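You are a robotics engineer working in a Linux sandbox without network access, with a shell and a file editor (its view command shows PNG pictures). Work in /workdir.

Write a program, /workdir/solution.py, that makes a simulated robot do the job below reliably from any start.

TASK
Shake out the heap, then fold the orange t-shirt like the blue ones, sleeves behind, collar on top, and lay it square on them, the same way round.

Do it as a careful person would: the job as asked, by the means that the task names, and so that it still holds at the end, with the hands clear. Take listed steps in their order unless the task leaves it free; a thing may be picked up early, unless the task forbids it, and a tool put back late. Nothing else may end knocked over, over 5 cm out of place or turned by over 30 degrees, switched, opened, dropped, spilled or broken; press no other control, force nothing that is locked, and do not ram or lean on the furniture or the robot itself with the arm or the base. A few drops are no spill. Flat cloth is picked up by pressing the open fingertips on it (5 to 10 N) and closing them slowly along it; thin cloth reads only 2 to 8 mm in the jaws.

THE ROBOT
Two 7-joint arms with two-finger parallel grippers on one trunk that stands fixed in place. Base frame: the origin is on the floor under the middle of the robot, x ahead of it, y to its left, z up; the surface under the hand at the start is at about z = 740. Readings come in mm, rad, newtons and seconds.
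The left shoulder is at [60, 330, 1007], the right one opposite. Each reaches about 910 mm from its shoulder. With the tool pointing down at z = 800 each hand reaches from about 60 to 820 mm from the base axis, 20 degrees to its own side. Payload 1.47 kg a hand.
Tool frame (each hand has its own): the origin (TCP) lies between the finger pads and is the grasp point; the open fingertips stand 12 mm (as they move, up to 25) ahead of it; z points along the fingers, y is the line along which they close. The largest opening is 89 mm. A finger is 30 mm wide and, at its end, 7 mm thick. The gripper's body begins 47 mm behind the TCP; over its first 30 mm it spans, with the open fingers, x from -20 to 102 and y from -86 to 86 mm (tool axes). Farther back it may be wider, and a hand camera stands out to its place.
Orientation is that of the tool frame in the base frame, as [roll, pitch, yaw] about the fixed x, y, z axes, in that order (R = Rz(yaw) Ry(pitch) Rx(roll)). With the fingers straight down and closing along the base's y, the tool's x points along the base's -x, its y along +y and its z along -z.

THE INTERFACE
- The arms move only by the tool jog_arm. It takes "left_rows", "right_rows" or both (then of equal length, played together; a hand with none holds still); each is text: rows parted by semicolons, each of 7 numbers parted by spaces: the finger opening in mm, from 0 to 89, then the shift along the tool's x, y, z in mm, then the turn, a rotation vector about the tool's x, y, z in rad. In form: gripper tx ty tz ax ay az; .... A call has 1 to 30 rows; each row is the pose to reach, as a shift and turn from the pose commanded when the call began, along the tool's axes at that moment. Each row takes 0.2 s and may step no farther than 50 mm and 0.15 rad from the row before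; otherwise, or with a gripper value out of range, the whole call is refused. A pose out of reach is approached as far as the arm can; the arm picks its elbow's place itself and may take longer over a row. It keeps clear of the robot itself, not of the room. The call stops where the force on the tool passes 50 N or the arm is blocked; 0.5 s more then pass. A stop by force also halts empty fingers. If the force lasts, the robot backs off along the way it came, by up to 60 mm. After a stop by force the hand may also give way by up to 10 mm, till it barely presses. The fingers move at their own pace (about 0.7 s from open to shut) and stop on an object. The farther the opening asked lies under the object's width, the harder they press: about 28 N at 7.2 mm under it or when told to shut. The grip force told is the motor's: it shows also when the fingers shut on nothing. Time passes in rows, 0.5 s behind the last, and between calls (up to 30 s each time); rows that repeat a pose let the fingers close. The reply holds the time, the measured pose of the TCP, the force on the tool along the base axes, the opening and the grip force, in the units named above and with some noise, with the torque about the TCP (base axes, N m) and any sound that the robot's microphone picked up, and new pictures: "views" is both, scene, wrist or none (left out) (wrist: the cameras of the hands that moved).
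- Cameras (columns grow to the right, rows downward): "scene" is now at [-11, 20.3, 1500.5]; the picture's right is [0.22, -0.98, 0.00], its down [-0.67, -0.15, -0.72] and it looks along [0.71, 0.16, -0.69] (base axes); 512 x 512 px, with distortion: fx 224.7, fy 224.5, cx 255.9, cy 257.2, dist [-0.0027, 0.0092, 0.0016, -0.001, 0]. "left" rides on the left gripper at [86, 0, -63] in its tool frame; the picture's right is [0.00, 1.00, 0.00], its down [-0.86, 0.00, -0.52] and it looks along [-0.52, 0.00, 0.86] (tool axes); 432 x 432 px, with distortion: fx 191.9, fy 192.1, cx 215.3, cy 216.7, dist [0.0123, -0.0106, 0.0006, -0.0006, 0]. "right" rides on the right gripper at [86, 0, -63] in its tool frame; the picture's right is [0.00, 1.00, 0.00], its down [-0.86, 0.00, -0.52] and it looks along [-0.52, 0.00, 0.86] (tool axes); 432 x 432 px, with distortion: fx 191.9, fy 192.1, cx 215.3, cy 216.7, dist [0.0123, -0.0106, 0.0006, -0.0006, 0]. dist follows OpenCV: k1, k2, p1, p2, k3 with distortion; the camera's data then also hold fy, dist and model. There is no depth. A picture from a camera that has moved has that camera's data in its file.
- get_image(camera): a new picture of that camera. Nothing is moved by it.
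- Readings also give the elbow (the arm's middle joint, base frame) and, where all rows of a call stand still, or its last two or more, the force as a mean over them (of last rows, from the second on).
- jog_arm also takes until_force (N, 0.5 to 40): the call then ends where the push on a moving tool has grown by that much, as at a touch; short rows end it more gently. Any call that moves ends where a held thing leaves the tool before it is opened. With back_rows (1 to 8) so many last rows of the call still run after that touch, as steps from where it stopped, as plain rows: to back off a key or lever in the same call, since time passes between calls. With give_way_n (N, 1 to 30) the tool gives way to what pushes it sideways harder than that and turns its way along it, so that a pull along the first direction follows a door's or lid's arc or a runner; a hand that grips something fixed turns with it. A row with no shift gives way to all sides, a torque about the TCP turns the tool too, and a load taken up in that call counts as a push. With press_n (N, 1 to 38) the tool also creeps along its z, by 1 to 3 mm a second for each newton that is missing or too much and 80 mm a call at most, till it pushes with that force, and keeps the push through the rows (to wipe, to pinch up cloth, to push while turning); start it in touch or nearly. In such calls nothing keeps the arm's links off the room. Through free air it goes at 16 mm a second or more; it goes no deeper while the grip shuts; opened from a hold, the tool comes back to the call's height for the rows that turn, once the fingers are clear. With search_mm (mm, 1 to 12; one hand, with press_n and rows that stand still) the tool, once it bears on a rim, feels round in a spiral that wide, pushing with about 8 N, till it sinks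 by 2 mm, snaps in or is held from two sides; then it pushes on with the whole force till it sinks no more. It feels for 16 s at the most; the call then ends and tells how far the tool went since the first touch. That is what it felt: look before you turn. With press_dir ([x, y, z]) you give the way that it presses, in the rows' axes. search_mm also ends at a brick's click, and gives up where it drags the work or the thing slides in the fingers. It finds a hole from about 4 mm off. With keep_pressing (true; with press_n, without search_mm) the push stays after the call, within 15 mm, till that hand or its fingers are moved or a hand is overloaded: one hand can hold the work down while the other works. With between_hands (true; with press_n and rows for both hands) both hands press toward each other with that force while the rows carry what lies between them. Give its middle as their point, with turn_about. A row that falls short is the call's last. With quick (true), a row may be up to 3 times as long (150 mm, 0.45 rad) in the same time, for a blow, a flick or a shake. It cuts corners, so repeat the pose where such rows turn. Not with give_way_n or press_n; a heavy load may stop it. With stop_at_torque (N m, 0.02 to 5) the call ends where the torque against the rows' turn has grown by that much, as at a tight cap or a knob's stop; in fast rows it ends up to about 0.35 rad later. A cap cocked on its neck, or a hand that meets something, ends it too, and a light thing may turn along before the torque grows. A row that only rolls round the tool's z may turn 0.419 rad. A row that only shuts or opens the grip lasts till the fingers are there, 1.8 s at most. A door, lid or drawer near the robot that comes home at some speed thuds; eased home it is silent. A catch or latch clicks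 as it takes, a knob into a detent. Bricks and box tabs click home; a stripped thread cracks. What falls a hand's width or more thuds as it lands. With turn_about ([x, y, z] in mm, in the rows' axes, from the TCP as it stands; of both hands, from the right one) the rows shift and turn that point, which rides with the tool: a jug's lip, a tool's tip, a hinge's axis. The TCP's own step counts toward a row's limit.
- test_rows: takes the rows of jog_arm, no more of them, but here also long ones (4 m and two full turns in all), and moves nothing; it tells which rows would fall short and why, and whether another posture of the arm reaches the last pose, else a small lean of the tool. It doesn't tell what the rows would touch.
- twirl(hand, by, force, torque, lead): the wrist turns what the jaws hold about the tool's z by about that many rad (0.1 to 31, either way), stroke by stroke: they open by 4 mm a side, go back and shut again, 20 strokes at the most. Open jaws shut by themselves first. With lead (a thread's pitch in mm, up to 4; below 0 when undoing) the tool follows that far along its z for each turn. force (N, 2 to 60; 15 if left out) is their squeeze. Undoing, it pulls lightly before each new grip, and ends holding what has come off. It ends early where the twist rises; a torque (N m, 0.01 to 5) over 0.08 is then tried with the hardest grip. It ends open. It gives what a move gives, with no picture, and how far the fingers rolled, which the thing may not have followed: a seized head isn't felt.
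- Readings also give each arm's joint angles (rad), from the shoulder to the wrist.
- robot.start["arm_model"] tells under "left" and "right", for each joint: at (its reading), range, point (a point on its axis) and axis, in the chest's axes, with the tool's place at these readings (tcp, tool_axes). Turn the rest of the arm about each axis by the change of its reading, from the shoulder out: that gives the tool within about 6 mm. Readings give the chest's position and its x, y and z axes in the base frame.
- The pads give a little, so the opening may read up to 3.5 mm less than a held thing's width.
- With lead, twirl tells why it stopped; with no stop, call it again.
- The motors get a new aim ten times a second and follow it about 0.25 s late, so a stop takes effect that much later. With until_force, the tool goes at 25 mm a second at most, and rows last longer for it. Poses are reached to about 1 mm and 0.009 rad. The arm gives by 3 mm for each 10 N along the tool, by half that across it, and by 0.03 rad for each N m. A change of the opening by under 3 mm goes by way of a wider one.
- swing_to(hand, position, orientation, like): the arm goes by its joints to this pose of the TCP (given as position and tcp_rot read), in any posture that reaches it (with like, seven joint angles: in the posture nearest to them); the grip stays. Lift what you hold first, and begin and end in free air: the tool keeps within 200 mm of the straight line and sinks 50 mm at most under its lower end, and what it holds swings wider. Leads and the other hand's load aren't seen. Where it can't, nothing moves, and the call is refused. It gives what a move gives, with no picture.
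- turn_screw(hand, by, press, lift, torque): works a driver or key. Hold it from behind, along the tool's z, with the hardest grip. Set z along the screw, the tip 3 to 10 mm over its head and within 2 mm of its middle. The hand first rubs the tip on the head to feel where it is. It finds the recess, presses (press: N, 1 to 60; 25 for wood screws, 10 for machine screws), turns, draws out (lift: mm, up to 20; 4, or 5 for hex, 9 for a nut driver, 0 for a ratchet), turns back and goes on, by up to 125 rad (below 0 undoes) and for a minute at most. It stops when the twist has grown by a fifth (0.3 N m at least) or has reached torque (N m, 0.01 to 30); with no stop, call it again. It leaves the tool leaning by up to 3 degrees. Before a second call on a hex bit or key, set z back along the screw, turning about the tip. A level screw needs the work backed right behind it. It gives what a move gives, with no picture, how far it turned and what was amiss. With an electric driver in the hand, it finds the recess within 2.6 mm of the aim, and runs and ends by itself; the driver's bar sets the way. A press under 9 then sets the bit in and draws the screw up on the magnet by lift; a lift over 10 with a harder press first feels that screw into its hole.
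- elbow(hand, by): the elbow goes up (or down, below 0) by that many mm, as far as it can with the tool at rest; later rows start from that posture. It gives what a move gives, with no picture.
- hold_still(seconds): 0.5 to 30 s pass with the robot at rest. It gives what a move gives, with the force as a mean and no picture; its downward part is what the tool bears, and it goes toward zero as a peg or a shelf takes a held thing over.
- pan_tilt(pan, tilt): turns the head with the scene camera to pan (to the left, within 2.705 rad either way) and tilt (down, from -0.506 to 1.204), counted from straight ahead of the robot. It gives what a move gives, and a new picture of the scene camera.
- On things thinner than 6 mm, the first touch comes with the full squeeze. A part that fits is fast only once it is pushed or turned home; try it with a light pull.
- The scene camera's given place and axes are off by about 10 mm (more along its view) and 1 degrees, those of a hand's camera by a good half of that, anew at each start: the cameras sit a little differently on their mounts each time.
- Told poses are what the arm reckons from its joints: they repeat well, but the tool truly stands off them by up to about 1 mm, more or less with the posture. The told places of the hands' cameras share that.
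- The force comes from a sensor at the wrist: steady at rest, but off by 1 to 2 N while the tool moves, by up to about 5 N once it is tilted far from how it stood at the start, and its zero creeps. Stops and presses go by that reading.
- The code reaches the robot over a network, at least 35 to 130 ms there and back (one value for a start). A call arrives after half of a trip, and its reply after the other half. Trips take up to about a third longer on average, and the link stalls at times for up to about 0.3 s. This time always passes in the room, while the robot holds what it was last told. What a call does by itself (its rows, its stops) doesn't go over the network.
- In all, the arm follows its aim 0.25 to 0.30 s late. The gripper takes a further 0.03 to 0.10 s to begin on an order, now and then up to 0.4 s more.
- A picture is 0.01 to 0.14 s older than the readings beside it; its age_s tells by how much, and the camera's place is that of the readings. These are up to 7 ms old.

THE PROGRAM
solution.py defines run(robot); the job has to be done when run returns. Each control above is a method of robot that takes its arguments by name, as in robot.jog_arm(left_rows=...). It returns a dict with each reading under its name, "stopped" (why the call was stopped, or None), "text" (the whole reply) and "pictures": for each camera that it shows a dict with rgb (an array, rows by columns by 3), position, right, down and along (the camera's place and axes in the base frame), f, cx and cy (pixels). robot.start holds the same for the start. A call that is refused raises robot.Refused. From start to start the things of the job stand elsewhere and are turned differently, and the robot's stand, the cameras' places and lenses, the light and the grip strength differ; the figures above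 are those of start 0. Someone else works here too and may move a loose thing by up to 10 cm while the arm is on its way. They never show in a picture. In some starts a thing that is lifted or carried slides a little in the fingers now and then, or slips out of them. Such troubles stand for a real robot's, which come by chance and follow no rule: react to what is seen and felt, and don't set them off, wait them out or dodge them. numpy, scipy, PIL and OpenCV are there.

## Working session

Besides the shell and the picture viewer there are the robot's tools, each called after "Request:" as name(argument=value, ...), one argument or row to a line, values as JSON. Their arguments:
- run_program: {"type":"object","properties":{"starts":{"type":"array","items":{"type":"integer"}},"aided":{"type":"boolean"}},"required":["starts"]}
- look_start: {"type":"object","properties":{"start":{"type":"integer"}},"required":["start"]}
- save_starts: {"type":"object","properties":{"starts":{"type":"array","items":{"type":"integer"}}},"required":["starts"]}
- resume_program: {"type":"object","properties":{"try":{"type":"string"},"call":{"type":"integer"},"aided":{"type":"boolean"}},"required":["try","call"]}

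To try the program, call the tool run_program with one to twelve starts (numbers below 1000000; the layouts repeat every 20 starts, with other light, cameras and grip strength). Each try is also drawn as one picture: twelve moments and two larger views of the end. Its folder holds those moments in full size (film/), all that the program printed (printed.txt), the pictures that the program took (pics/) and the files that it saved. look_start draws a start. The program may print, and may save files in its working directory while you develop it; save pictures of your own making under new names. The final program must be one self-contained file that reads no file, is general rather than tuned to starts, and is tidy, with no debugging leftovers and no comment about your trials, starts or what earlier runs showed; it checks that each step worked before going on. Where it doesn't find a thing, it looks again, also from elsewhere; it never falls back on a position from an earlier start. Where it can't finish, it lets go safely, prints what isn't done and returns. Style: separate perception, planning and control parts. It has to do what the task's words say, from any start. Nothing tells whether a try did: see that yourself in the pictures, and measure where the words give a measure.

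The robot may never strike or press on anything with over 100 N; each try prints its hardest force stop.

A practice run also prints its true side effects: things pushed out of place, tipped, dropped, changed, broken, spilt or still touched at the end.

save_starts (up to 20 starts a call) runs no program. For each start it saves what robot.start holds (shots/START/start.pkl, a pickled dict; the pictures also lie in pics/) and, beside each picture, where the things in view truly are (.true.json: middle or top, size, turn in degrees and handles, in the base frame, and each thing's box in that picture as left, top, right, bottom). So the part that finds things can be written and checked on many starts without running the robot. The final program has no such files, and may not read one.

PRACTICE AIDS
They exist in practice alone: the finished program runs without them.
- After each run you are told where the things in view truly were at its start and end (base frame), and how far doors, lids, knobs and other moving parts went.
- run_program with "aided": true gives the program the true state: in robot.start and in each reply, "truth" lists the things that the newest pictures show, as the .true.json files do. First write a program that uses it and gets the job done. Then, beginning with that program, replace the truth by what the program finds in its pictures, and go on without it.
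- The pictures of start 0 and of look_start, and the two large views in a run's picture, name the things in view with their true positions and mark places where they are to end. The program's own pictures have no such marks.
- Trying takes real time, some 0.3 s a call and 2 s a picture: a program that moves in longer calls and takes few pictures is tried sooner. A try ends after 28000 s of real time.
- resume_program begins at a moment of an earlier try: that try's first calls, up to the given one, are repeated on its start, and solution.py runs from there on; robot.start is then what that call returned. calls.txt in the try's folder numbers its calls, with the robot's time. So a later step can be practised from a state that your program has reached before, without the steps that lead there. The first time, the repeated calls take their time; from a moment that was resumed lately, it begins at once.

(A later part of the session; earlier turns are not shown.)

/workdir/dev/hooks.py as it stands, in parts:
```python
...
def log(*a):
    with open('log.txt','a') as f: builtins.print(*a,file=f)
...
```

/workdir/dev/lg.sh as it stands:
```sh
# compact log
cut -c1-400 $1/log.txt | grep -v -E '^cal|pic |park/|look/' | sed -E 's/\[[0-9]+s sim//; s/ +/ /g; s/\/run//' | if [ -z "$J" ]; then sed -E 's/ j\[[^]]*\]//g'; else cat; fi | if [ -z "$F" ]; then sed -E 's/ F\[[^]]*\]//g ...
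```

View /workdir/pics/a.png

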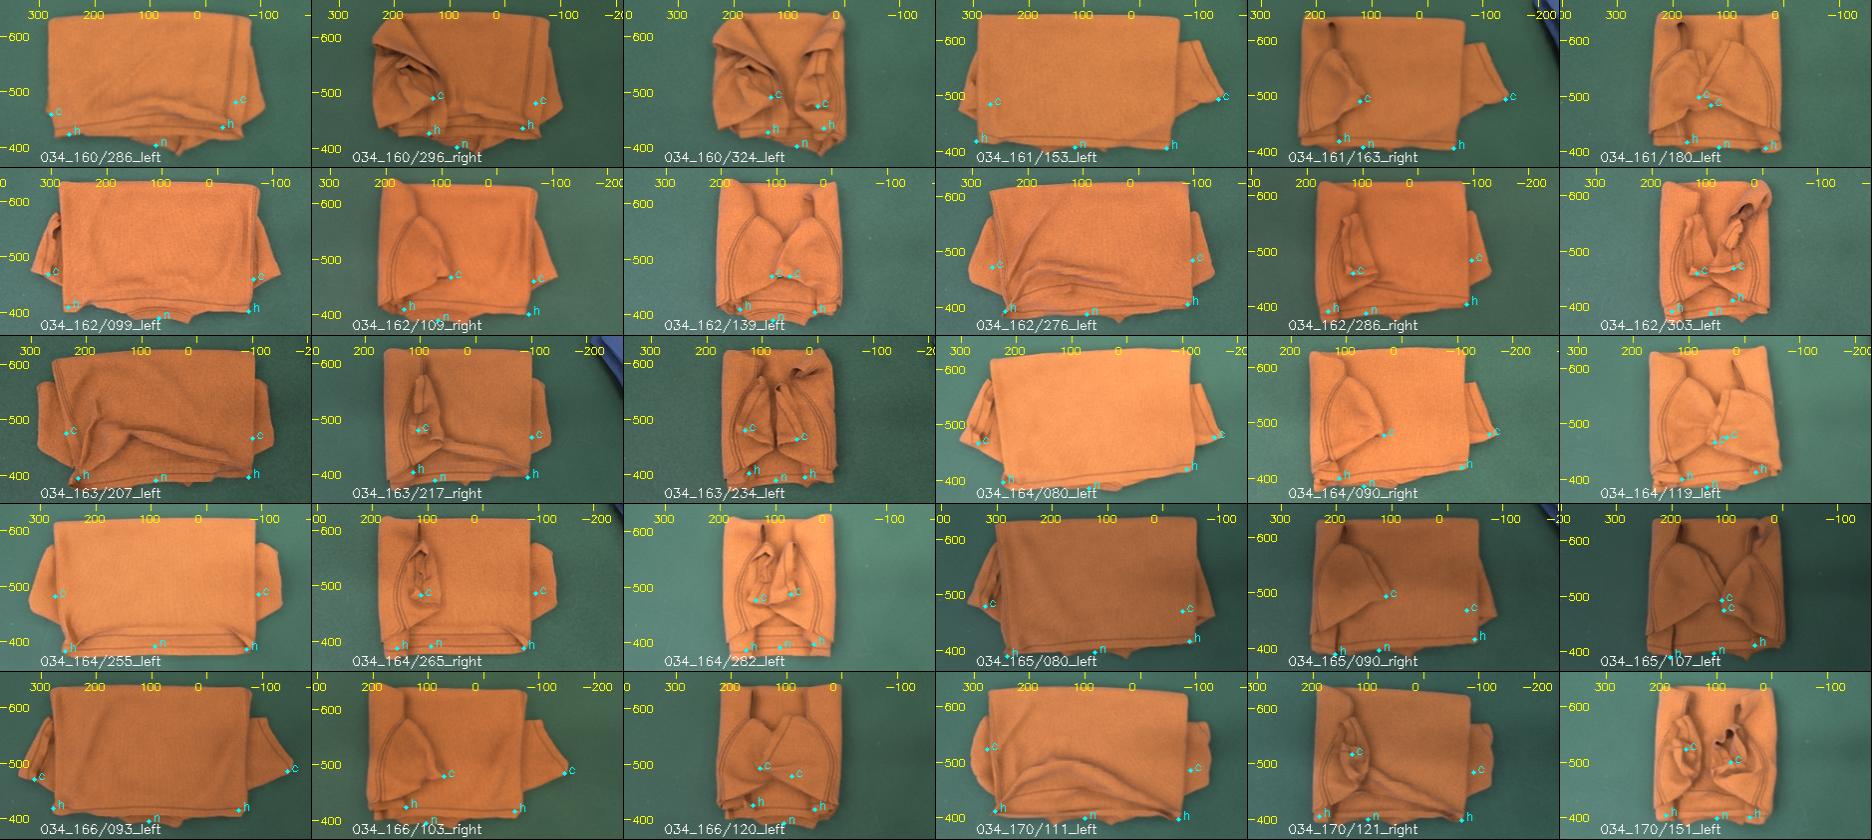

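```bash
cd /workdir && cat > dev/events.sh <<'EOF'
for d in "$@"; do echo "== $d"; awk '{k=""; if (match($0,/(hardest press|stops so far).*/)) k=substr($0,RSTART); if (k!="" && k!=last) {print prev2; print prev; print $0; print "--"} if (k!="") last=k; if ($0 ~ /^[0-9]+ \[/) {prev2=prev; prev=$0}}' $d/log.txt | sed -E 's/\[[0-9]+s sim//; s/ +/ /g' | cut -c1-420; done
EOF
sh dev/events.sh runs/034_* | grep -v '^$'
```

```text
== runs/034_start160
== runs/034_start161
== runs/034_start162
155 238.5] lay_on_pile/stack/run l:[409, -427, 797] w6.4 F[1.3, 0.6, 3.0] j[ 1.2 1.2 -0.1 0.9 -0.5 0.6 0.4] r:[480, -559, 800] w6.1 F[7.0, 31.7, 14.3] j[-0.1 0.3 -0.6 2.1 0.7 0.9 -0. ]
156 239.6] lay_on_pile/stack/run l:[409, -427, 797] w6.4 F[1.2, 0.7, 3.0] j[ 1.2 1.2 -0.1 0.9 -0.5 0.6 0.4] r:[479, -559, 800] w6.1 F[7.3, 31.3, 13.6] j[-0.1 0.3 -0.6 2.1 0.7 0.9 -0. ]
157 241.4] let_go/lay_on_pile/stack l:[368, -445, 812] w30.4 F[0.5, 0.7, 0.3] j[ 1.3 1.1 -0.1 0.9 -0.5 0.6 0.5] r:[444, -555, 805] w30.1 F[-2.6, -5.0, 0.3] j[-0.1 0.3 -0.6 2.1 0.6 1. -0.1] the right wrist leant on something, up to 59 N hardest press of base, trunk or arm so far: 58 N stops so far: 1 stopped in row 5 (right hand): the arm was blocked (hand on something outside); the commanded pose is now the measured 
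--
156 239.6] lay_on_pile/stack/run l:[409, -427, 797] w6.4 F[1.2, 0.7, 3.0] j[ 1.2 1.2 -0.1 0.9 -0.5 0.6 0.4] r:[479, -559, 800] w6.1 F[7.3, 31.3, 13.6] j[-0.1 0.3 -0.6 2.1 0.7 0.9 -0. ]
157 241.4] let_go/lay_on_pile/stack l:[368, -445, 812] w30.4 F[0.5, 0.7, 0.3] j[ 1.3 1.1 -0.1 0.9 -0.5 0.6 0.5] r:[444, -555, 805] w30.1 F[-2.6, -5.0, 0.3] j[-0.1 0.3 -0.6 2.1 0.6 1. -0.1] the right wrist leant on something, up to 59 N hardest press of base, trunk or arm so far: 58 N stops so far: 1 stopped in row 5 (right hand): the arm was blocked (hand on something outside); the commanded pose is now the measured 
158 243.8] open/lay_on_pile/stack l:[370, -443, 830] w40.3 F[0.8, 0.9, -3.9] j[ 1.3 1.1 -0.1 0.9 -0.4 0.7 0.5] r:[445, -553, 834] w40.0 F[0.3, 0.0, 0.2] j[-0.1 0.2 -0.6 2.1 0.5 1.1 0. ] the right wrist leant on something, up to 63 N hardest press of base, trunk or arm so far: 58 N stops so far: 2 stopped in row 4 (right hand): the arm was blocked; the commanded pose is now the measured one
--
157 241.4] let_go/lay_on_pile/stack l:[368, -445, 812] w30.4 F[0.5, 0.7, 0.3] j[ 1.3 1.1 -0.1 0.9 -0.5 0.6 0.5] r:[444, -555, 805] w30.1 F[-2.6, -5.0, 0.3] j[-0.1 0.3 -0.6 2.1 0.6 1. -0.1] the right wrist leant on something, up to 59 N hardest press of base, trunk or arm so far: 58 N stops so far: 1 stopped in row 5 (right hand): the arm was blocked (hand on something outside); the commanded pose is now the measured 
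158 243.8] open/lay_on_pile/stack l:[370, -443, 830] w40.3 F[0.8, 0.9, -3.9] j[ 1.3 1.1 -0.1 0.9 -0.4 0.7 0.5] r:[445, -553, 834] w40.0 F[0.3, 0.0, 0.2] j[-0.1 0.2 -0.6 2.1 0.5 1.1 0. ] the right wrist leant on something, up to 63 N hardest press of base, trunk or arm so far: 58 N stops so far: 2 stopped in row 4 (right hand): the arm was blocked; the commanded pose is now the measured one
159 246.2] park/spot/measure_pile l:[400, 401, 1049] w40.3 F[-0.1, 0.4, 0.0] j[ 0.6 -0.6 -0.6 2.2 -0.3 1.5 0.1] r:[399, -399, 1050] w40.0 F[-0.1, -0.4, 0.3] j[ 0.1 -0.5 -0.3 2.2 -0.1 1.4 -0.1] hardest press of base, trunk or arm so far: 58 N stops so far: 2
--
170 256.8] look/survey/fetch_from_pile r:[436, -475, 1108] w88.8 F[0.1, -0.3, 0.5] j[ 0.1 -0.6 -0.4 2.2 -0.1 1.2 -0.3] hardest press of base, trunk or arm so far: 58 N stops so far: 2
172 258.3] pinch_from_above/fetch_from_pile/run r:[545, -450, 864] w49.6 F[-0.2, 0.2, -0.4] j[ 0.1 0.2 -0.4 2. 0.1 0.9 -0.1] hardest press of base, trunk or arm so far: 58 N stops so far: 2
173 262.5] pinch_from_above/fetch_from_pile/run r:[546, -450, 789] w49.9 F[0.5, -0.2, 2.4] j[ 0.1 0.3 -0.4 2.1 0.2 0.7 -0.1] hardest press of base, trunk or arm so far: 58 N stops so far: 2 stopped in row 15 (right hand): the force on the tool changed by as much as was asked; the commanded pose now lies on the row's line, as far
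--
172 258.3] pinch_from_above/fetch_from_pile/run r:[545, -450, 864] w49.6 F[-0.2, 0.2, -0.4] j[ 0.1 0.2 -0.4 2. 0.1 0.9 -0.1] hardest press of base, trunk or arm so far: 58 N stops so far: 2
173 262.5] pinch_from_above/fetch_from_pile/run r:[546, -450, 789] w49.9 F[0.5, -0.2, 2.4] j[ 0.1 0.3 -0.4 2.1 0.2 0.7 -0.1] hardest press of base, trunk or arm so far: 58 N stops so far: 2 stopped in row 15 (right hand): the force on the tool changed by as much as was asked; the commanded pose now lies on the row's line, as far
174 266.2] pinch_from_above/fetch_from_pile/run r:[547, -450, 786] w4.5 F[-0.1, 0.2, 7.6] j[ 0.1 0.3 -0.4 2.1 0.2 0.7 -0.1] hardest press of base, trunk or arm so far: 58 N stops so far: 2
--
228 360.4] pinch_once/pinch/hang_by_cuffs l:[718, 406, 743] w2.4 F[-0.8, 1.9, 7.1] j[-0.1 0.9 -0. 1.3 0. 0.9 -0.1] r:[434, 20, 742] w1.6 F[-1.8, -1.7, 9.8] j[ 0.4 0.5 0.3 2.1 -0.3 0.6 1.8] hardest press of base, trunk or arm so far: 58 N stops so far: 2
229 363.9] go/hang_by_cuffs/spread l:[468, 343, 1187] w2.4 F[-0.3, -0.1, -0.3] j[ 0. -0.1 -0. 1.5 -0. 1.8 0.6] r:[470, -65, 1188] w1.6 F[0.4, 0.3, -0.3] j[ 0.3 0.2 0.4 1.1 -0.1 1.9 0.8] hardest press of base, trunk or arm so far: 58 N stops so far: 2
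230 368.0] tighten/shake_and_lay/spread l:[469, 417, 1187] w2.4 F[-0.3, -2.2, -0.3] j[-0.1 -0.1 -0.1 1.4 -0. 1.8 0.4] r:[470, -138, 1188] w1.6 F[0.3, 2.4, -0.4] j[ 0.2 0. 0.3 1.3 -0. 1.8 0.7] hardest press of base, trunk or arm so far: 58 N stops so far: 2 stopped in row 15 (right hand): the force on the tool changed by as much as was asked; the commanded pose now lies on the row's line, as far
--
229 363.9] go/hang_by_cuffs/spread l:[468, 343, 1187] w2.4 F[-0.3, -0.1, -0.3] j[ 0. -0.1 -0. 1.5 -0. 1.8 0.6] r:[470, -65, 1188] w1.6 F[0.4, 0.3, -0.3] j[ 0.3 0.2 0.4 1.1 -0.1 1.9 0.8] hardest press of base, trunk or arm so far: 58 N stops so far: 2
230 368.0] tighten/shake_and_lay/spread l:[469, 417, 1187] w2.4 F[-0.3, -2.2, -0.3] j[-0.1 -0.1 -0.1 1.4 -0. 1.8 0.4] r:[470, -138, 1188] w1.6 F[0.3, 2.4, -0.4] j[ 0.2 0. 0.3 1.3 -0. 1.8 0.7] hardest press of base, trunk or arm so far: 58 N stops so far: 2 stopped in row 15 (right hand): the force on the tool changed by as much as was asked; the commanded pose now lies on the row's line, as far
231 369.6] go/tighten/shake_and_lay l:[468, 410, 1190] w2.4 F[-0.2, -1.4, -0.3] j[-0.1 -0.1 -0.1 1.4 -0. 1.8 0.5] r:[470, -131, 1191] w1.6 F[0.1, 1.2, -0.5] j[ 0.2 0.1 0.3 1.2 -0. 1.8 0.7] hardest press of base, trunk or arm so far: 58 N stops so far: 2
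--
244 393.6] pinch_once/pinch/hang_by_hem l:[419, 305, 742] w3.5 F[-2.1, 0.5, 6.9] j[ 0.3 0.1 -0.2 2.7 0. 0.4 -1.6] r:[410, -17, 742] w1.6 F[-1.6, -0.2, 7.6] j[ 0.1 0.4 0.6 2.2 -0.4 0.6 2.6] hardest press of base, trunk or arm so far: 58 N stops so far: 2
245 396.5] go/hang_by_hem/spread l:[499, 245, 1259] w1.9 F[-0.3, 0.3, -0.6] j[ 0.3 0.1 -0.1 0.9 0. 2. -1.4] r:[499, -46, 1259] w1.6 F[0.6, 0.2, -0.5] j[ 0.1 0.3 0.7 0.9 -0.2 1.8 2.2] hardest press of base, trunk or arm so far: 58 N stops so far: 2
246 398.9] tighten/hang_by_hem/spread l:[499, 278, 1259] w1.9 F[-0.4, -2.4, -0.3] j[ 0.3 0.2 -0.2 0.9 0. 2.1 -1.5] r:[499, -79, 1258] w1.6 F[0.1, 2.6, -0.2] j[ 0.1 0.2 0.6 0.9 -0.2 1.9 2.2] hardest press of base, trunk or arm so far: 58 N stops so far: 2 stopped in row 8 (left hand): the force on the tool changed by as much as was asked; the commanded pose now lies on the row's line, as far a
--
245 396.5] go/hang_by_hem/spread l:[499, 245, 1259] w1.9 F[-0.3, 0.3, -0.6] j[ 0.3 0.1 -0.1 0.9 0. 2. -1.4] r:[499, -46, 1259] w1.6 F[0.6, 0.2, -0.5] j[ 0.1 0.3 0.7 0.9 -0.2 1.8 2.2] hardest press of base, trunk or arm so far: 58 N stops so far: 2
246 398.9] tighten/hang_by_hem/spread l:[499, 278, 1259] w1.9 F[-0.4, -2.4, -0.3] j[ 0.3 0.2 -0.2 0.9 0. 2.1 -1.5] r:[499, -79, 1258] w1.6 F[0.1, 2.6, -0.2] j[ 0.1 0.2 0.6 0.9 -0.2 1.9 2.2] hardest press of base, trunk or arm so far: 58 N stops so far: 2 stopped in row 8 (left hand): the force on the tool changed by as much as was asked; the commanded pose now lies on the row's line, as far a
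247 399.9] go/tighten/hang_by_hem l:[500, 257, 1261] w1.9 F[-0.6, -0.1, -0.2] j[ 0.3 0.2 -0.2 0.9 0. 2.1 -1.4] r:[499, -56, 1260] w1.6 F[-0.1, 0.2, -0.4] j[ 0.1 0.2 0.6 0.9 -0.2 1.8 2.2] hardest press of base, trunk or arm so far: 58 N stops so far: 2
--
261 427.4] pinch_once/pinch/hang_by_hem l:[703, -40, 743] w1.6 F[-1.2, -1.4, 7.0] j[ 0.5 1.1 0. 0.9 -0.1 1. 0.6] r:[383, -36, 742] w2.9 F[0.0, -2.5, 9.2] j[-1.3 -0.5 2.1 2.3 0.8 0.7 0.2] hardest press of base, trunk or arm so far: 58 N stops so far: 2
262 431.6] go/hang_by_hem/change_hands l:[500, 246, 1255] w1.6 F[-0.3, 0.1, -0.4] j[ 0.4 0.1 -0.2 0.9 0. 2. 1.7] r:[499, -43, 1258] w2.4 F[0.0, 0.1, 0.0] j[-0.1 0.4 1.2 0.9 -0.5 1.9 -0.8] hardest press of base, trunk or arm so far: 58 N stops so far: 2
263 434.4] tighten/hang_by_hem/change_hands l:[500, 288, 1255] w1.6 F[-0.5, -2.2, -0.2] j[ 0.3 0.1 -0.3 0.9 0. 2. 1.6] r:[499, -83, 1259] w2.4 F[0.3, 2.8, 0.0] j[-0.2 0.4 1.2 0.9 -0.5 1.9 -0.8] hardest press of base, trunk or arm so far: 58 N stops so far: 2 stopped in row 9 (left hand): the force on the tool changed by as much as was asked; the commanded pose now lies on the row's line, as far a
--
262 431.6] go/hang_by_hem/change_hands l:[500, 246, 1255] w1.6 F[-0.3, 0.1, -0.4] j[ 0.4 0.1 -0.2 0.9 0. 2. 1.7] r:[499, -43, 1258] w2.4 F[0.0, 0.1, 0.0] j[-0.1 0.4 1.2 0.9 -0.5 1.9 -0.8] hardest press of base, trunk or arm so far: 58 N stops so far: 2
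263 434.4] tighten/hang_by_hem/change_hands l:[500, 288, 1255] w1.6 F[-0.5, -2.2, -0.2] j[ 0.3 0.1 -0.3 0.9 0. 2. 1.6] r:[499, -83, 1259] w2.4 F[0.3, 2.8, 0.0] j[-0.2 0.4 1.2 0.9 -0.5 1.9 -0.8] hardest press of base, trunk or arm so far: 58 N stops so far: 2 stopped in row 9 (left hand): the force on the tool changed by as much as was asked; the commanded pose now lies on the row's line, as far a
264 435.3] go/tighten/hang_by_hem l:[499, 263, 1261] w1.6 F[-0.4, -0.8, 0.0] j[ 0.3 0.2 -0.2 0.9 0. 2.1 1.7] r:[500, -65, 1260] w2.4 F[0.0, -0.1, 0.4] j[-0.2 0.4 1.2 0.8 -0.5 1.9 -0.8] hardest press of base, trunk or arm so far: 58 N stops so far: 2
--
316 524.9] lay_on_pile/stack/run l:[663, -324, 992] w6.1 F[0.1, -0.5, 0.0] j[ 0.7 1. 0.3 0.9 -0.3 0.3 -0.3] r:[719, -450, 994] w5.1 F[-0.3, 0.7, 0.7] j[-0.6 0.8 0.7 0.9 -0.3 1.5 1.1] hardest press of base, trunk or arm so far: 58 N stops so far: 2
317 529.0] lay_on_pile/stack/run l:[418, -436, 800] w6.4 F[1.7, 1.1, 4.7] j[ 1.2 1.2 -0.1 0.9 -0.5 0.5 0.5] r:[473, -557, 800] w5.1 F[4.3, 6.2, 5.5] j[-1.4 0.4 0.8 2.2 0.1 0.8 0.4] hardest press of base, trunk or arm so far: 58 N stops so far: 2
318 530.8] let_go/lay_on_pile/stack l:[374, -456, 818] w29.6 F[-0.4, 0.3, 1.0] j[ 1.3 1.2 -0.1 0.9 -0.5 0.6 0.5] r:[428, -558, 813] w30.4 F[0.3, -0.2, 0.6] j[-1.5 0.3 0.8 2.2 0.2 0.9 0.3] left hand out of reach, approached as far as the arm can: row 5 (row 5: the arm would meet the other arm; short by 18.0 mm and 0.0 rad) the right wrist leant on something, up to 33 N hardest press of base, trunk or arm so far: 58 N 
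--
317 529.0] lay_on_pile/stack/run l:[418, -436, 800] w6.4 F[1.7, 1.1, 4.7] j[ 1.2 1.2 -0.1 0.9 -0.5 0.5 0.5] r:[473, -557, 800] w5.1 F[4.3, 6.2, 5.5] j[-1.4 0.4 0.8 2.2 0.1 0.8 0.4] hardest press of base, trunk or arm so far: 58 N stops so far: 2
318 530.8] let_go/lay_on_pile/stack l:[374, -456, 818] w29.6 F[-0.4, 0.3, 1.0] j[ 1.3 1.2 -0.1 0.9 -0.5 0.6 0.5] r:[428, -558, 813] w30.4 F[0.3, -0.2, 0.6] j[-1.5 0.3 0.8 2.2 0.2 0.9 0.3] left hand out of reach, approached as far as the arm can: row 5 (row 5: the arm would meet the other arm; short by 18.0 mm and 0.0 rad) the right wrist leant on something, up to 33 N hardest press of base, trunk or arm so far: 58 N 
319 533.0] open/lay_on_pile/stack l:[375, -456, 823] w39.7 F[-0.3, 0.1, 0.7] j[ 1.3 1.2 -0.1 0.9 -0.5 0.6 0.5] r:[430, -557, 857] w40.3 F[0.4, -0.1, 0.4] j[-1.5 0.2 0.8 2.2 0.3 1. 0.2] left hand out of reach, approached as far as the arm can: row 3 (row 3: the arm would meet the other arm; short by 34.0 mm and 0.0 rad) hardest press of base, trunk or arm so far: 58 N stops so far: 3
--
== runs/034_start163
38 47.0] shake_and_trail/hang_heap/spread l:[499, 3, 1369] w2.3 F[0.3, 0.3, -0.8] j[ 0.5 0.1 0.2 0.9 -0. 1.5 0.7]
39 50.3] shake_and_trail/hang_heap/spread l:[499, 2, 1368] w2.3 F[0.3, 0.1, -1.2] j[ 0.4 0.1 0.2 0.9 -0. 1.5 0.7]
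40 52.5] shake_and_trail/hang_heap/spread l:[499, 163, 1198] w2.3 F[0.6, 0.1, -0.6] j[ 0.3 0.1 0.1 1.1 -0. 1.9 0.4] stops so far: 1, the hardest at 50 N stopped in row 8 (left hand): the force on the tool passed its limit at 50 N (the readings are from after the stop); the commanded pose is n
--
39 50.3] shake_and_trail/hang_heap/spread l:[499, 2, 1368] w2.3 F[0.3, 0.1, -1.2] j[ 0.4 0.1 0.2 0.9 -0. 1.5 0.7]
40 52.5] shake_and_trail/hang_heap/spread l:[499, 163, 1198] w2.3 F[0.6, 0.1, -0.6] j[ 0.3 0.1 0.1 1.1 -0. 1.9 0.4] stops so far: 1, the hardest at 50 N stopped in row 8 (left hand): the force on the tool passed its limit at 50 N (the readings are from after the stop); the commanded pose is n
41 55.4] shake_and_trail/hang_heap/spread l:[502, 360, 990] w2.3 F[0.2, 0.2, -0.3] j[ 0. -0.1 -0.1 2. -0. 1.2 -0.1] stops so far: 1, the hardest at 50 N
--
48 62.9] pinch_once/pinch/pinch_trailing_end r:[497, 34, 746] w5.9 F[-0.2, -2.1, 7.5] j[ 0.7 0.6 0. 1.8 -0. 0.7 1. ] stops so far: 1, the hardest at 50 N
49 65.8] go/hang_heap/spread l:[472, 330, 1150] w2.3 F[0.2, -0.3, -0.2] j[ 0.1 -0.2 -0.1 1.6 -0. 1.7 0. ] r:[469, -49, 1148] w3.6 F[0.3, -0.1, -0.4] j[ 0.6 0.1 -0. 1.3 -0. 1.7 0.9] stops so far: 1, the hardest at 50 N
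50 70.3] tighten/shake_and_lay/spread l:[471, 414, 1150] w2.3 F[0.3, -2.5, -0.3] j[-0. -0.1 -0.2 1.6 -0. 1.7 -0.2] r:[469, -132, 1148] w3.6 F[0.3, 2.4, -0.5] j[ 0.5 -0. -0.1 1.5 -0. 1.7 0.7] stops so far: 1, the hardest at 50 N stopped in row 16 (right hand): the force on the tool changed by as much as was asked; the commanded pose now lies on the row's line, as far
--
49 65.8] go/hang_heap/spread l:[472, 330, 1150] w2.3 F[0.2, -0.3, -0.2] j[ 0.1 -0.2 -0.1 1.6 -0. 1.7 0. ] r:[469, -49, 1148] w3.6 F[0.3, -0.1, -0.4] j[ 0.6 0.1 -0. 1.3 -0. 1.7 0.9] stops so far: 1, the hardest at 50 N
50 70.3] tighten/shake_and_lay/spread l:[471, 414, 1150] w2.3 F[0.3, -2.5, -0.3] j[-0. -0.1 -0.2 1.6 -0. 1.7 -0.2] r:[469, -132, 1148] w3.6 F[0.3, 2.4, -0.5] j[ 0.5 -0. -0.1 1.5 -0. 1.7 0.7] stops so far: 1, the hardest at 50 N stopped in row 16 (right hand): the force on the tool changed by as much as was asked; the commanded pose now lies on the row's line, as far
51 71.2] go/tighten/shake_and_lay l:[471, 405, 1150] w2.3 F[0.1, -1.2, -0.1] j[ 0. -0.1 -0.2 1.6 -0. 1.7 -0.2] r:[471, -126, 1150] w3.6 F[0.4, 1.0, -0.3] j[ 0.5 0. -0.1 1.4 0. 1.7 0.7] stops so far: 1, the hardest at 50 N
--
103 165.3] pinch_once/pinch/pinch_trailing_end r:[537, 40, 747] w4.0 F[-0.2, -2.0, 6.7] j[ 0.3 0.7 0.4 1.6 -0.4 0.8 0.9] stops so far: 1, the hardest at 50 N
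104 168.3] go/hang_heap/spread l:[468, 332, 1147] w1.7 F[0.4, -0.1, -0.3] j[-0.1 -0.2 0.1 1.6 0. 1.7 -0.1] r:[468, -49, 1148] w2.3 F[0.1, 0.1, -0.6] j[ 0.2 0.2 0.5 1.3 -0.1 1.7 0.8] stops so far: 1, the hardest at 50 N
105 173.3] tighten/shake_and_lay/spread l:[468, 430, 1147] w1.7 F[0.2, -2.7, -0.3] j[-0.2 -0.1 -0.1 1.6 -0. 1.7 -0.3] r:[467, -146, 1149] w2.6 F[0.1, 2.4, -0.5] j[ 0. -0. 0.4 1.5 0. 1.7 0.6] stops so far: 1, the hardest at 50 N stopped in row 17 (left hand): the force on the tool changed by as much as was asked; the commanded pose now lies on the row's line, as far 
--
104 168.3] go/hang_heap/spread l:[468, 332, 1147] w1.7 F[0.4, -0.1, -0.3] j[-0.1 -0.2 0.1 1.6 0. 1.7 -0.1] r:[468, -49, 1148] w2.3 F[0.1, 0.1, -0.6] j[ 0.2 0.2 0.5 1.3 -0.1 1.7 0.8] stops so far: 1, the hardest at 50 N
105 173.3] tighten/shake_and_lay/spread l:[468, 430, 1147] w1.7 F[0.2, -2.7, -0.3] j[-0.2 -0.1 -0.1 1.6 -0. 1.7 -0.3] r:[467, -146, 1149] w2.6 F[0.1, 2.4, -0.5] j[ 0. -0. 0.4 1.5 0. 1.7 0.6] stops so far: 1, the hardest at 50 N stopped in row 17 (left hand): the force on the tool changed by as much as was asked; the commanded pose now lies on the row's line, as far 
106 174.2] go/tighten/shake_and_lay l:[470, 421, 1151] w1.7 F[0.0, -1.1, -0.1] j[-0.1 -0.1 -0.1 1.6 -0. 1.7 -0.3] r:[471, -141, 1150] w2.6 F[-0.6, 1.5, -0.7] j[ 0. -0. 0.4 1.5 0. 1.7 0.6] stops so far: 1, the hardest at 50 N
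--
158 269.1] pinch_once/pinch/hang_by_cuffs l:[701, 397, 744] w3.3 F[0.1, 1.2, 6.0] j[-0.3 0.8 0.2 1.4 -0.2 0.9 -0.5] r:[414, 32, 742] w2.0 F[-1.7, -1.5, 8.6] j[-1.4 -0.8 2.1 2. 1. 0.9 1.1] stops so far: 1, the hardest at 50 N
159 272.8] go/hang_by_cuffs/spread l:[467, 345, 1186] w3.3 F[0.2, 0.0, -0.5] j[-0.3 -0.1 0.2 1.5 0. 1.8 0.1] r:[468, -65, 1187] w2.0 F[0.1, 0.2, -0.5] j[-1.7 -0.4 1.8 1.1 0.4 1.9 0.6] stops so far: 1, the hardest at 50 N
160 276.2] tighten/shake_and_lay/spread l:[467, 403, 1186] w3.6 F[0.4, -2.8, -0.4] j[-0.3 -0.1 0.1 1.4 0. 1.8 0. ] r:[468, -122, 1187] w2.0 F[0.3, 2.9, -0.8] j[-1.5 -0.2 1.7 1.2 0.3 1.9 0.6] stops so far: 1, the hardest at 50 N stopped in row 12 (left hand): the force on the tool changed by as much as was asked; the commanded pose now lies on the row's line, as far 
--
159 272.8] go/hang_by_cuffs/spread l:[467, 345, 1186] w3.3 F[0.2, 0.0, -0.5] j[-0.3 -0.1 0.2 1.5 0. 1.8 0.1] r:[468, -65, 1187] w2.0 F[0.1, 0.2, -0.5] j[-1.7 -0.4 1.8 1.1 0.4 1.9 0.6] stops so far: 1, the hardest at 50 N
160 276.2] tighten/shake_and_lay/spread l:[467, 403, 1186] w3.6 F[0.4, -2.8, -0.4] j[-0.3 -0.1 0.1 1.4 0. 1.8 0. ] r:[468, -122, 1187] w2.0 F[0.3, 2.9, -0.8] j[-1.5 -0.2 1.7 1.2 0.3 1.9 0.6] stops so far: 1, the hardest at 50 N stopped in row 12 (left hand): the force on the tool changed by as much as was asked; the commanded pose now lies on the row's line, as far 
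161 277.1] go/tighten/shake_and_lay l:[470, 396, 1190] w3.3 F[0.1, -1.4, -0.5] j[-0.3 -0.1 0.1 1.4 0. 1.8 0. ] r:[470, -116, 1191] w2.0 F[0.1, 1.2, -0.4] j[-1.6 -0.3 1.7 1.2 0.3 1.9 0.6] stops so far: 1, the hardest at 50 N
--
175 303.9] pinch_once/pinch/hang_by_hem l:[454, 321, 742] w2.6 F[-2.5, 0.4, 9.4] j[ 0. 0.2 0. 2.5 -0. 0.4 -1.6] r:[435, 6, 743] w2.3 F[-2.1, -0.1, 6.7] j[ 0.3 0.5 0.5 2.1 -0.3 0.6 2.6] stops so far: 1, the hardest at 50 N
176 307.4] go/hang_by_hem/spread l:[501, 244, 1258] w2.3 F[0.3, -0.1, -0.8] j[ 0.1 0.2 0.1 0.9 -0. 2. -1.4] r:[501, -47, 1256] w2.3 F[0.1, -0.1, -0.7] j[ 0.2 0.2 0.5 0.9 -0.1 1.8 2.2] stops so far: 1, the hardest at 50 N
177 309.9] tighten/hang_by_hem/spread l:[500, 279, 1258] w2.3 F[0.1, -2.5, -0.5] j[ 0. 0.2 0.1 0.9 -0. 2.1 -1.4] r:[502, -83, 1256] w2.3 F[-0.1, 2.3, -0.3] j[ 0.2 0.2 0.5 0.9 -0.1 1.8 2.1] stops so far: 1, the hardest at 50 N stopped in row 8 (left hand): the force on the tool changed by as much as was asked; the commanded pose now lies on the row's line, as far a
--
176 307.4] go/hang_by_hem/spread l:[501, 244, 1258] w2.3 F[0.3, -0.1, -0.8] j[ 0.1 0.2 0.1 0.9 -0. 2. -1.4] r:[501, -47, 1256] w2.3 F[0.1, -0.1, -0.7] j[ 0.2 0.2 0.5 0.9 -0.1 1.8 2.2] stops so far: 1, the hardest at 50 N
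177 309.9] tighten/hang_by_hem/spread l:[500, 279, 1258] w2.3 F[0.1, -2.5, -0.5] j[ 0. 0.2 0.1 0.9 -0. 2.1 -1.4] r:[502, -83, 1256] w2.3 F[-0.1, 2.3, -0.3] j[ 0.2 0.2 0.5 0.9 -0.1 1.8 2.1] stops so far: 1, the hardest at 50 N stopped in row 8 (left hand): the force on the tool changed by as much as was asked; the commanded pose now lies on the row's line, as far a
178 311.6] go/tighten/hang_by_hem l:[500, 259, 1260] w2.3 F[-0.1, 0.0, -0.5] j[ 0.1 0.2 0.1 0.8 -0. 2.1 -1.4] r:[500, -60, 1260] w2.3 F[0.1, -0.2, -0.8] j[ 0.2 0.3 0.5 0.8 -0.2 1.9 2.2] stops so far: 1, the hardest at 50 N
--
193 340.2] pinch_once/pinch/hang_by_hem l:[700, -41, 743] w2.3 F[-0.7, -2.2, 7.0] j[ 0.5 1.1 0.2 0.9 -0.3 1. 0.7] r:[383, -33, 742] w2.0 F[0.0, -2.4, 7.3] j[-0.2 0.4 0.9 2.3 -0.6 0.6 1.2] stops so far: 1, the hardest at 50 N
194 343.9] go/hang_by_hem/change_hands l:[500, 248, 1258] w2.0 F[-0.3, 0.1, -0.2] j[ 0.2 0.2 -0.1 0.9 0. 2. 1.8] r:[497, -46, 1260] w2.0 F[-0.4, -0.1, 0.3] j[-0.1 0.3 1. 0.9 -0.3 1.8 -0.9] stops so far: 1, the hardest at 50 N
195 346.4] tighten/hang_by_hem/change_hands l:[501, 282, 1257] w2.0 F[0.1, -2.7, -0.7] j[ 0.2 0.2 -0.1 0.9 0. 2.1 1.7] r:[497, -80, 1259] w2.0 F[0.1, 2.6, -0.6] j[-0.2 0.3 1. 0.9 -0.3 1.9 -0.9] stops so far: 1, the hardest at 50 N stopped in row 8 (right hand): the force on the tool changed by as much as was asked; the commanded pose now lies on the row's line, as far 
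--
194 343.9] go/hang_by_hem/change_hands l:[500, 248, 1258] w2.0 F[-0.3, 0.1, -0.2] j[ 0.2 0.2 -0.1 0.9 0. 2. 1.8] r:[497, -46, 1260] w2.0 F[-0.4, -0.1, 0.3] j[-0.1 0.3 1. 0.9 -0.3 1.8 -0.9] stops so far: 1, the hardest at 50 N
195 346.4] tighten/hang_by_hem/change_hands l:[501, 282, 1257] w2.0 F[0.1, -2.7, -0.7] j[ 0.2 0.2 -0.1 0.9 0. 2.1 1.7] r:[497, -80, 1259] w2.0 F[0.1, 2.6, -0.6] j[-0.2 0.3 1. 0.9 -0.3 1.9 -0.9] stops so far: 1, the hardest at 50 N stopped in row 8 (right hand): the force on the tool changed by as much as was asked; the commanded pose now lies on the row's line, as far 
196 348.1] go/tighten/hang_by_hem l:[500, 259, 1260] w2.0 F[0.0, -0.1, -0.8] j[ 0.2 0.2 -0.1 0.9 0. 2.1 1.7] r:[499, -59, 1260] w2.0 F[-0.3, -0.7, -0.2] j[-0.1 0.3 1. 0.8 -0.4 1.9 -0.9] stops so far: 1, the hardest at 50 N
--
== runs/034_start164
== runs/034_start165
== runs/034_start166
== runs/034_start167
== runs/034_start168
== runs/034_start169
== runs/034_start170
== runs/034_start171
36 37.2] pinch_once/pinch/pinch_trailing_end l:[468, 13, 745] w43.2 F[-0.1, 0.5, 0.7] j[ 0.2 0.5 0.5 2. -0.4 0.7 0.9]
37 39.4] pinch_once/pinch/pinch_trailing_end l:[471, 32, 745] w2.2 F[0.1, -1.2, 5.3] j[ 0.1 0.5 0.5 2.1 -0.4 0.7 0.8]
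38 40.9] shake_and_trail/hang_heap/spread l:[475, 35, 930] w0.0 F[1.9, -0.2, 2.8] j[ 0. 0.2 0.6 1.9 -0.1 1.1 0.6] stops so far: 1, the hardest at 50 N stopped in row 5 (left hand): the force on the tool passed its limit at 50 N (the readings are from after the stop); the commanded pose is n
--
37 39.4] pinch_once/pinch/pinch_trailing_end l:[471, 32, 745] w2.2 F[0.1, -1.2, 5.3] j[ 0.1 0.5 0.5 2.1 -0.4 0.7 0.8]
38 40.9] shake_and_trail/hang_heap/spread l:[475, 35, 930] w0.0 F[1.9, -0.2, 2.8] j[ 0. 0.2 0.6 1.9 -0.1 1.1 0.6] stops so far: 1, the hardest at 50 N stopped in row 5 (left hand): the force on the tool passed its limit at 50 N (the readings are from after the stop); the commanded pose is n
39 47.5] open/put_down/run l:[465, 39, 912] w0.0 F[0.4, 0.4, -0.1] j[ 0. 0.2 0.6 1.9 -0.1 1.1 0.6] r:[399, -400, 1051] w40.0 F[0.1, -0.2, 0.1] j[ 0.4 -0.5 -0.5 2.2 -0.2 1.5 0. ] stops so far: 1, the hardest at 50 N
--
```

```bash
cd /workdir && for s in 160 161 163 167 169; do echo == $s; J=1 sh dev/lg.sh runs/034_start$s | grep -B4 -E 'Setback: (the hand|the cloth)' | cut -c1-220; done; J=1 sh dev/lg.sh runs/034_start171 | head -50 | cut -c1-200
```

```text
== 160
154 246.7] let_go/change_hands/lay_face_down l:[405, -76, 805] w21.6 j[ 0.5 0.4 0.4 1.9 -0.2 0.8 1. ] r:[687, -84, 807] w21.6 j[ 0.1 0.9 0.5 1.2 -0.5 1.2 0.6]
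155 249.1] open/change_hands/lay_face_down l:[405, -76, 898] w39.6 j[ 0.5 0.3 0.4 1.8 -0.1 1.1 1. ] r:[686, -84, 901] w39.6 j[ 0.1 0.9 0.5 1. -0.4 1.4 0.5]
160 256.9] pinch_once/pinch/hang_by_hem l:[687, -52, 799] w38.8 j[ 0.5 1.1 0.1 0.9 -0.1 1.1 0.6] r:[392, -59, 799] w39.6 j[-0.4 0.2 1.1 2.4 -0.3 0.7 0.9]
161 258.0] pinch_once/pinch/hang_by_hem l:[687, -52, 799] w38.8 j[ 0.5 1.1 0.1 0.9 -0.1 1.1 0.6] r:[392, -59, 799] w39.6 j[-0.4 0.2 1.1 2.4 -0.3 0.7 0.9]
NOTE PRINT Setback: the hand could not get over the cloth.
--
NOTE recognise 92036.0 [('hem', [[699.0, -61.0], [378.0, -56.0]])]
NOTE plan_lift hem
169 269.1] pinch_once/pinch/hang_by_hem l:[394, -58, 798] w39.2 j[ 0.5 0.4 0.4 2.1 -0.2 0.8 1. ] r:[684, -68, 801] w39.6 j[ 0.1 0.9 0.5 1.1 -0.4 1.2 0.6]
170 270.1] pinch_once/pinch/hang_by_hem l:[394, -58, 798] w39.2 j[ 0.5 0.4 0.4 2.1 -0.2 0.8 1. ] r:[684, -68, 801] w39.6 j[ 0.1 0.9 0.5 1.1 -0.4 1.2 0.6]
NOTE PRINT Setback: the hand could not get over the cloth.
--
178 282.1] pinch_once/pinch/hang_by_hem l:[394, -56, 798] w39.2 j[ 0.5 0.3 0.3 2.1 -0.2 0.8 1. ] r:[684, -60, 799] w39.6 j[ 0.1 1. 0.5 1.1 -0.4 1.2 0.6]
181 284.4] pinch_once/pinch/hang_by_hem l:[393, -55, 743] w39.6 j[ 0.6 0.5 0.3 2.1 -0.2 0.6 1. ] r:[684, -59, 743] w39.6 j[ 0.1 1. 0.5 1.1 -0.5 1.1 0.6]
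182 286.6] pinch_once/pinch/hang_by_hem l:[394, -38, 743] w3.2 j[ 0.6 0.4 0.3 2.1 -0.2 0.6 1. ] r:[685, -40, 742] w1.2 j[ 0.2 1.1 0.5 1.1 -0.5 1.1 0.6]
183 290.4] go/hang_by_hem/spread l:[500, 244, 1258] w1.6 j[ 0.3 0.1 -0.1 0.9 0. 2. -1.4] r:[498, -41, 1256] w0.0 j[ 0.3 0.2 0.3 0.9 -0.1 1.8 2.2]
NOTE PRINT Setback: the cloth slipped out of the fingers.
== 161
60 77.7] open/shake_and_lay/spread l:[750, 382, 900] w39.9 j[-0.4 1. 0.7 0.8 -0.5 1.4 0.4] r:[751, -82, 900] w39.6 j[ 0.1 1. 0.6 0.8 -0.5 1.3 0.3]
NOTE recognise 91136.0 [('hem', [[751.0, -93.0], [496.0, 138.0]])]
NOTE plan_lift hem
67 90.6] pinch_once/pinch/hang_by_hem l:[506, 127, 798] w39.3 j[ 0.1 0.3 0.3 2.1 -0.1 0.7 -0.2] r:[744, -91, 803] w39.6 j[ 0.2 1. 0.5 1. -0.8 1.2 1.5]
NOTE PRINT Setback: the cloth is not where it was.
== 163
63 92.9] pinch_once/pinch/hang_by_hem l:[728, 411, 744] w39.6 j[-0.1 0.9 -0. 1.2 0. 1. -2.7] r:[477, 230, 743] w39.6 j[ 0.8 1.1 0.2 1. -0.2 1.1 0.4] stops so far: 1, the hardest at 50 N
64 95.3] pinch_once/pinch/hang_by_hem l:[740, 396, 742] w1.3 j[-0.1 1. -0. 1.1 0. 1. -2.6] r:[488, 217, 743] w2.0 j[ 0.8 1. 0.2 1. -0.2 1.1 0.4] stops so far: 1, the hardest at 50 N
65 99.5] go/hang_by_hem/spread l:[500, 242, 1253] w0.7 j[ 0.2 0.1 0. 0.9 -0. 2. -1.4] r:[500, -48, 1253] w2.0 j[ 0.3 0.2 0.3 1. -0.1 1.8 -0.9] stops so far: 1, the hardest at 50 N
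66 100.6] go/hang_by_hem/spread l:[500, 242, 1253] w0.7 j[ 0.2 0.1 0. 0.9 -0. 2. -1.4] r:[500, -49, 1254] w2.0 j[ 0.3 0.2 0.4 1. -0.1 1.8 -0.9] stops so far: 1, the hardest at 50 N
NOTE PRINT Setback: the cloth slipped out of the fingers.
== 167
268 437.9] let_go/fold_side/fold l:[508, 50, 810] w18.4 j[ 0.6 0.6 0.2 1.5 -0.5 1.4 1. ]
269 439.6] open/fold_side/fold l:[509, 50, 898] w39.6 j[ 0.6 0.6 0.2 1.4 -0.5 1.6 0.9]
273 445.2] pinch_once/pinch/fold_side r:[514, -128, 801] w42.5 j[ 0.4 0.3 0. 2.1 -0. 0.7 0.4]
274 446.3] pinch_once/pinch/fold_side l:[399, 398, 1049] w39.6 j[ 0.1 -0.5 -0.2 2.2 -0.1 1.4 -0.1] r:[514, -126, 802] w42.5 j[ 0.4 0.3 0. 2.1 -0. 0.7 0.4]
NOTE PRINT Setback: the hand could not get over the cloth.
== 169
59 98.8] pinch_once/pinch/hang_by_hem l:[784, 393, 745] w39.8 j[-0.2 1.1 0.3 0.9 -0.3 1. -2.9] r:[502, 322, 750] w39.8 j[ 1. 1.2 0.2 0.8 -0.6 0.9 1.1]
60 101.5] pinch_once/pinch/hang_by_hem l:[790, 376, 743] w1.2 j[-0.2 1.1 0.3 0.9 -0.3 1. -2.9] r:[509, 307, 748] w1.6 j[ 0.9 1.2 0.2 0.8 -0.6 0.9 1.1]
61 106.1] go/hang_by_hem/spread l:[499, 235, 1255] w0.8 j[ 0. 0.1 0.3 0.9 -0.1 2. -1.3] r:[499, -42, 1254] w1.6 j[ 0.1 0.2 0.6 0.9 -0.2 1.8 -0.9]
62 107.2] go/hang_by_hem/spread l:[499, 235, 1255] w0.8 j[ 0. 0.1 0.3 0.9 -0.1 2. -1.3] r:[499, -42, 1254] w1.6 j[ 0.1 0.2 0.6 0.9 -0.2 1.8 -0.9]
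NOTE PRINT Setback: the cloth slipped out of the fingers.
--
172 309.5] pinch_once/pinch/hang_by_hem l:[362, 311, 798] w38.6 j[ 0. -0.3 0. 2.8 0. 0.6 -1.5] r:[355, -12, 800] w38.2 j[-1.1 -0.4 1.9 2.3 0.5 0.8 2. ]
175 311.9] pinch_once/pinch/hang_by_hem l:[350, 311, 743] w38.6 j[ 0. -0.1 0. 2.9 0. 0.4 -1.5] r:[339, -12, 744] w38.2 j[-1.2 -0.5 2.1 2.4 0.7 0.7 1.9]
176 314.1] pinch_once/pinch/hang_by_hem l:[370, 311, 742] w1.6 j[ 0. -0.1 0. 2.8 0. 0.4 -1.5] r:[359, -10, 742] w1.2 j[-1.3 -0.5 2.1 2.3 0.8 0.7 1.9]
177 317.7] go/hang_by_hem/spread l:[497, 246, 1260] w1.6 j[ 0.1 0.1 0.1 0.9 -0. 2. -1.3] r:[501, -45, 1259] w0.8 j[-1.9 -0.4 1.9 0.8 0.5 1.9 1.9]
NOTE PRINT Setback: the cloth slipped out of the fingers.
2 1.7] calibrate/dev_hands/_dev_init l:[430, 350, 1060] w88.9 j[ 0.3 -0.4 -0.3 2.1 -0.1 1.4 -1.5] r:[430, -350, 1060] w88.9 j[ 0.9 -0.5 -0.7 2.1 -0.3 1.5 -1.3]
5 3.5] calibrate/dev_hands/_dev_init l:[400, 400, 900] w88.9 j[-0.1 -0.5 -0.2 2.6 -0.1 0.9 -0.2] r:[400, -400, 900] w88.9 j[ 0.4 -0.5 -0.6 2.6 -0.4 0.9 0.1]
8 5.4] calibrate/dev_hands/_dev_init l:[430, 379, 920] w88.9 j[-0.3 -0.3 0.1 2.4 0.1 1. 1.4] r:[430, -380, 921] w88.9 j[ 0.2 -0.3 -0.3 2.4 -0.1 1. 1.5]
11 7.5] calibrate/dev_hands/_dev_init l:[520, 350, 1060] w88.9 j[ 0. -0.4 -0.1 2.3 -0. 0.8 -0. ] r:[520, -350, 1061] w88.9 j[ 0.5 -0.5 -0.5 2.3 -0.3 0.9 0.2]
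14 8.9] calibrate/dev_hands/_dev_init l:[520, 350, 1060] w88.9 j[ 0. -0.4 -0.1 2.3 -0. 0.8 -0. ] r:[520, -350, 1060] w88.9 j[ 0.5 -0.5 -0.5 2.3 -0.3 0.9 0.2]
NOTE recognise 31920.0 []
NOTE plan_lift None
22 17.1] pinch_once/pinch/hang_heap l:[481, 194, 802] w42.8 j[ 0.2 0.1 0.2 2.3 -0. 0.7 0.3]
24 19.3] pinch_once/pinch/hang_heap l:[480, 192, 746] w42.8 j[ 0.2 0.3 0.1 2.4 -0.1 0.5 0.4]
25 21.6] pinch_once/pinch/hang_heap l:[482, 171, 743] w3.6 j[ 0.2 0.3 0.1 2.3 -0.1 0.5 0.4]
26 24.1] shake_and_trail/hang_heap/spread l:[496, 0, 1370] w3.2 j[ 0.4 0.1 0.3 0.9 -0.1 1.5 0.7]
27 26.9] shake_and_trail/hang_heap/spread l:[497, 0, 1369] w2.5 j[ 0.4 0.1 0.3 0.9 -0.1 1.5 0.7]
28 30.4] shake_and_trail/hang_heap/spread l:[498, 410, 940] w2.5 j[-0.1 -0.1 -0.1 2.1 -0. 1.1 -0.2]
29 32.0] open/hang_heap/spread l:[498, 410, 939] w40.0 j[-0.1 -0.1 -0.1 2.1 -0. 1.1 -0.2] r:[400, -400, 1050] w40.0 j[ 0.4 -0.5 -0.5 2.2 -0.2 1.5 0. ]
32 34.6] pinch_trailing_end/hang_heap/spread l:[431, -5, 929] w60.5 j[ 0.1 -0. 0.7 2.1 -0.2 0.8 0.9]
34 35.9] pinch_once/pinch/pinch_trailing_end l:[468, 13, 800] w43.2 j[ 0.1 0.4 0.6 2. -0.3 0.8 0.8]
36 37.2] pinch_once/pinch/pinch_trailing_end l:[468, 13, 745] w43.2 j[ 0.2 0.5 0.5 2. -0.4 0.7 0.9]
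37 39.4] pinch_once/pinch/pinch_trailing_end l:[471, 32, 745] w2.2 j[ 0.1 0.5 0.5 2.1 -0.4 0.7 0.8]
38 40.9] shake_and_trail/hang_heap/spread l:[475, 35, 930] w0.0 j[ 0. 0.2 0.6 1.9 -0.1 1.1 0.6] stops so far: 1, the hardest at 50 N stopped in row 5 (left hand): the force on the tool passed its limi
NOTE PRINT Setback: the cloth slipped out of the fingers.
39 47.5] open/put_down l:[465, 39, 912] w0.0 j[ 0. 0.2 0.6 1.9 -0.1 1.1 0.6] r:[399, -400, 1051] w40.0 j[ 0.4 -0.5 -0.5 2.2 -0.2 1.5 0. ] stops so far: 1, the hardest at 50 N
40 48.6] open/put_down l:[465, 39, 912] w0.0 j[ 0. 0.2 0.6 1.9 -0.1 1.1 0.6] r:[399, -400, 1051] w40.0 j[ 0.4 -0.5 -0.5 2.2 -0.2 1.5 0. ] stops so far: 1, the hardest at 50 N
NOTE recognise 69316.0 []
NOTE plan_lift None
47 55.4] pinch_once/pinch/hang_heap l:[491, 474, 804] w0.0 j[-0.3 0.2 -0. 2.3 0. 0.7 -0.8] stops so far: 1, the hardest at 50 N
49 56.8] pinch_once/pinch/hang_heap l:[491, 473, 748] w0.0 j[-0.3 0.3 -0. 2.3 0. 0.5 -0.8] stops so far: 1, the hardest at 50 N
50 63.8] pinch_once/pinch/hang_heap l:[482, 453, 743] w0.0 j[-0.3 0.3 -0. 2.4 0. 0.5 -0.7] stops so far: 1, the hardest at 50 N
51 65.4] let_go/pinch/hang_heap l:[497, 490, 787] w0.0 j[-0.3 0.2 -0. 2.3 0. 0.7 -0.8] stops so far: 1, the hardest at 50 N
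52 67.5] pinch_once/pinch/hang_heap l:[487, 474, 801] w0.0 j[-0.3 0.2 -0. 2.3 0. 0.7 -0.8] stops so far: 1, the hardest at 50 N
54 68.9] pinch_once/pinch/hang_heap l:[482, 461, 746] w0.0 j[-0.3 0.3 -0. 2.4 0. 0.5 -0.7] stops so far: 1, the hardest at 50 N
55 71.1] pinch_once/pinch/hang_heap l:[471, 437, 739] w0.0 j[-0.2 0.2 -0. 2.4 0. 0.5 -0.7] stops so far: 1, the hardest at 50 N
56 72.7] let_go/pinch/hang_heap l:[487, 474, 784] w0.0 j[-0.3 0.2 -0. 2.3 0. 0.6 -0.8] stops so far: 1, the hardest at 50 N
57 74.1] pinch_once/pinch/hang_heap l:[486, 469, 802] w0.0 j[-0.3 0.1 -0. 2.3 0. 0.7 -0.7] stops so far: 1, the hardest at 50 N
59 75.8] pinch_once/pinch/hang_heap l:[481, 457, 745] w0.0 j[-0.3 0.3 -0. 2.4 0. 0.5 -0.7] stops so far: 1, the hardest at 50 N
60 78.0] pinch_once/pinch/hang_heap l:[469, 431, 739] w0.0 j[-0.2 0.2 -0. 2.4 0. 0.5 -0.7] stops so far: 1, the hardest at 50 N
61 79.6] let_go/pinch/hang_heap l:[486, 468, 785] w0.0 j[-0.3 0.2 -0. 2.3 0. 0.6 -0.7] stops so far: 1, the hardest at 50 N
NOTE PRINT Setback: the fingers did not get the cloth.
62 85.8] open/put_down l:[484, 468, 900] w0.0 j[-0.3 -0. -0. 2.2 0. 1. -0.7] r:[399, -400, 1051] w40.0 j[ 0.4 -0.5 -0.5 2.1 -0.2 1.5 0. ] stops so far: 1, the hardest at 50 N
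NOTE recognise 68964.0 []
NOTE plan_lift None
69 91.9] pinch_once/pinch/hang_heap l:[497, 459, 801] w0.0 j[-0.2 0.2 -0.1 2.3 0. 0.7 -0.7] stops so far: 1, the hardest at 50 N
71 93.5] pinch_once/pinch/hang_heap l:[497, 458, 746] w0.0 j[-0.2 0.3 -0. 2.3 0. 0.5 -0.7] stops so far: 1, the hardest at 50 N
72 100.5] pinch_once/pinch/hang_heap l:[489, 438, 740] w0.0 j[-0.2 0.3 -0. 2.4 0. 0.5 -0.7] stops so far: 1, the hardest at 50 N
73 102.9] let_go/pinch/hang_heap l:[505, 475, 784] w0.0 j[-0.3 0.2 -0.1 2.2 0. 0.7 -0.8] stops so far: 1, the hardest at 50 N
74 103.7] pinch_once/pinch/hang_heap l:[495, 457, 800] w0.0 j[-0.2 0.2 -0. 2.3 0. 0.7 -0.7] stops so far: 1, the hardest at 50 N
76 104.9] pinch_once/pinch/hang_heap l:[496, 456, 745] w0.0 j[-0.2 0.3 -0. 2.3 0. 0.5 -0.7] stops so far: 1, the hardest at 50 N
77 107.1] pinch_once/pinch/hang_heap l:[485, 433, 738] w0.0 j[-0.2 0.3 -0. 2.4 0. 0.5 -0.7] stops so far: 1, the hardest at 50 N
78 108.9] let_go/pinch/hang_heap l:[501, 470, 783] w0.0 j[-0.3 0.2 -0. 2.3 0. 0.6 -0.8] stops so far: 1, the hardest at 50 N
79 110.3] pinch_once/pinch/hang_heap l:[494, 452, 801] w0.0 j[-0.2 0.2 -0. 2.3 0. 0.7 -0.7] stops so far: 1, the hardest at 50 N
81 111.7] pinch_once/pinch/hang_heap l:[494, 452, 744] w0.0 j[-0.2 0.3 -0. 2.3 0. 0.5 -0.7] stops so far: 1, the hardest at 50 N
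```

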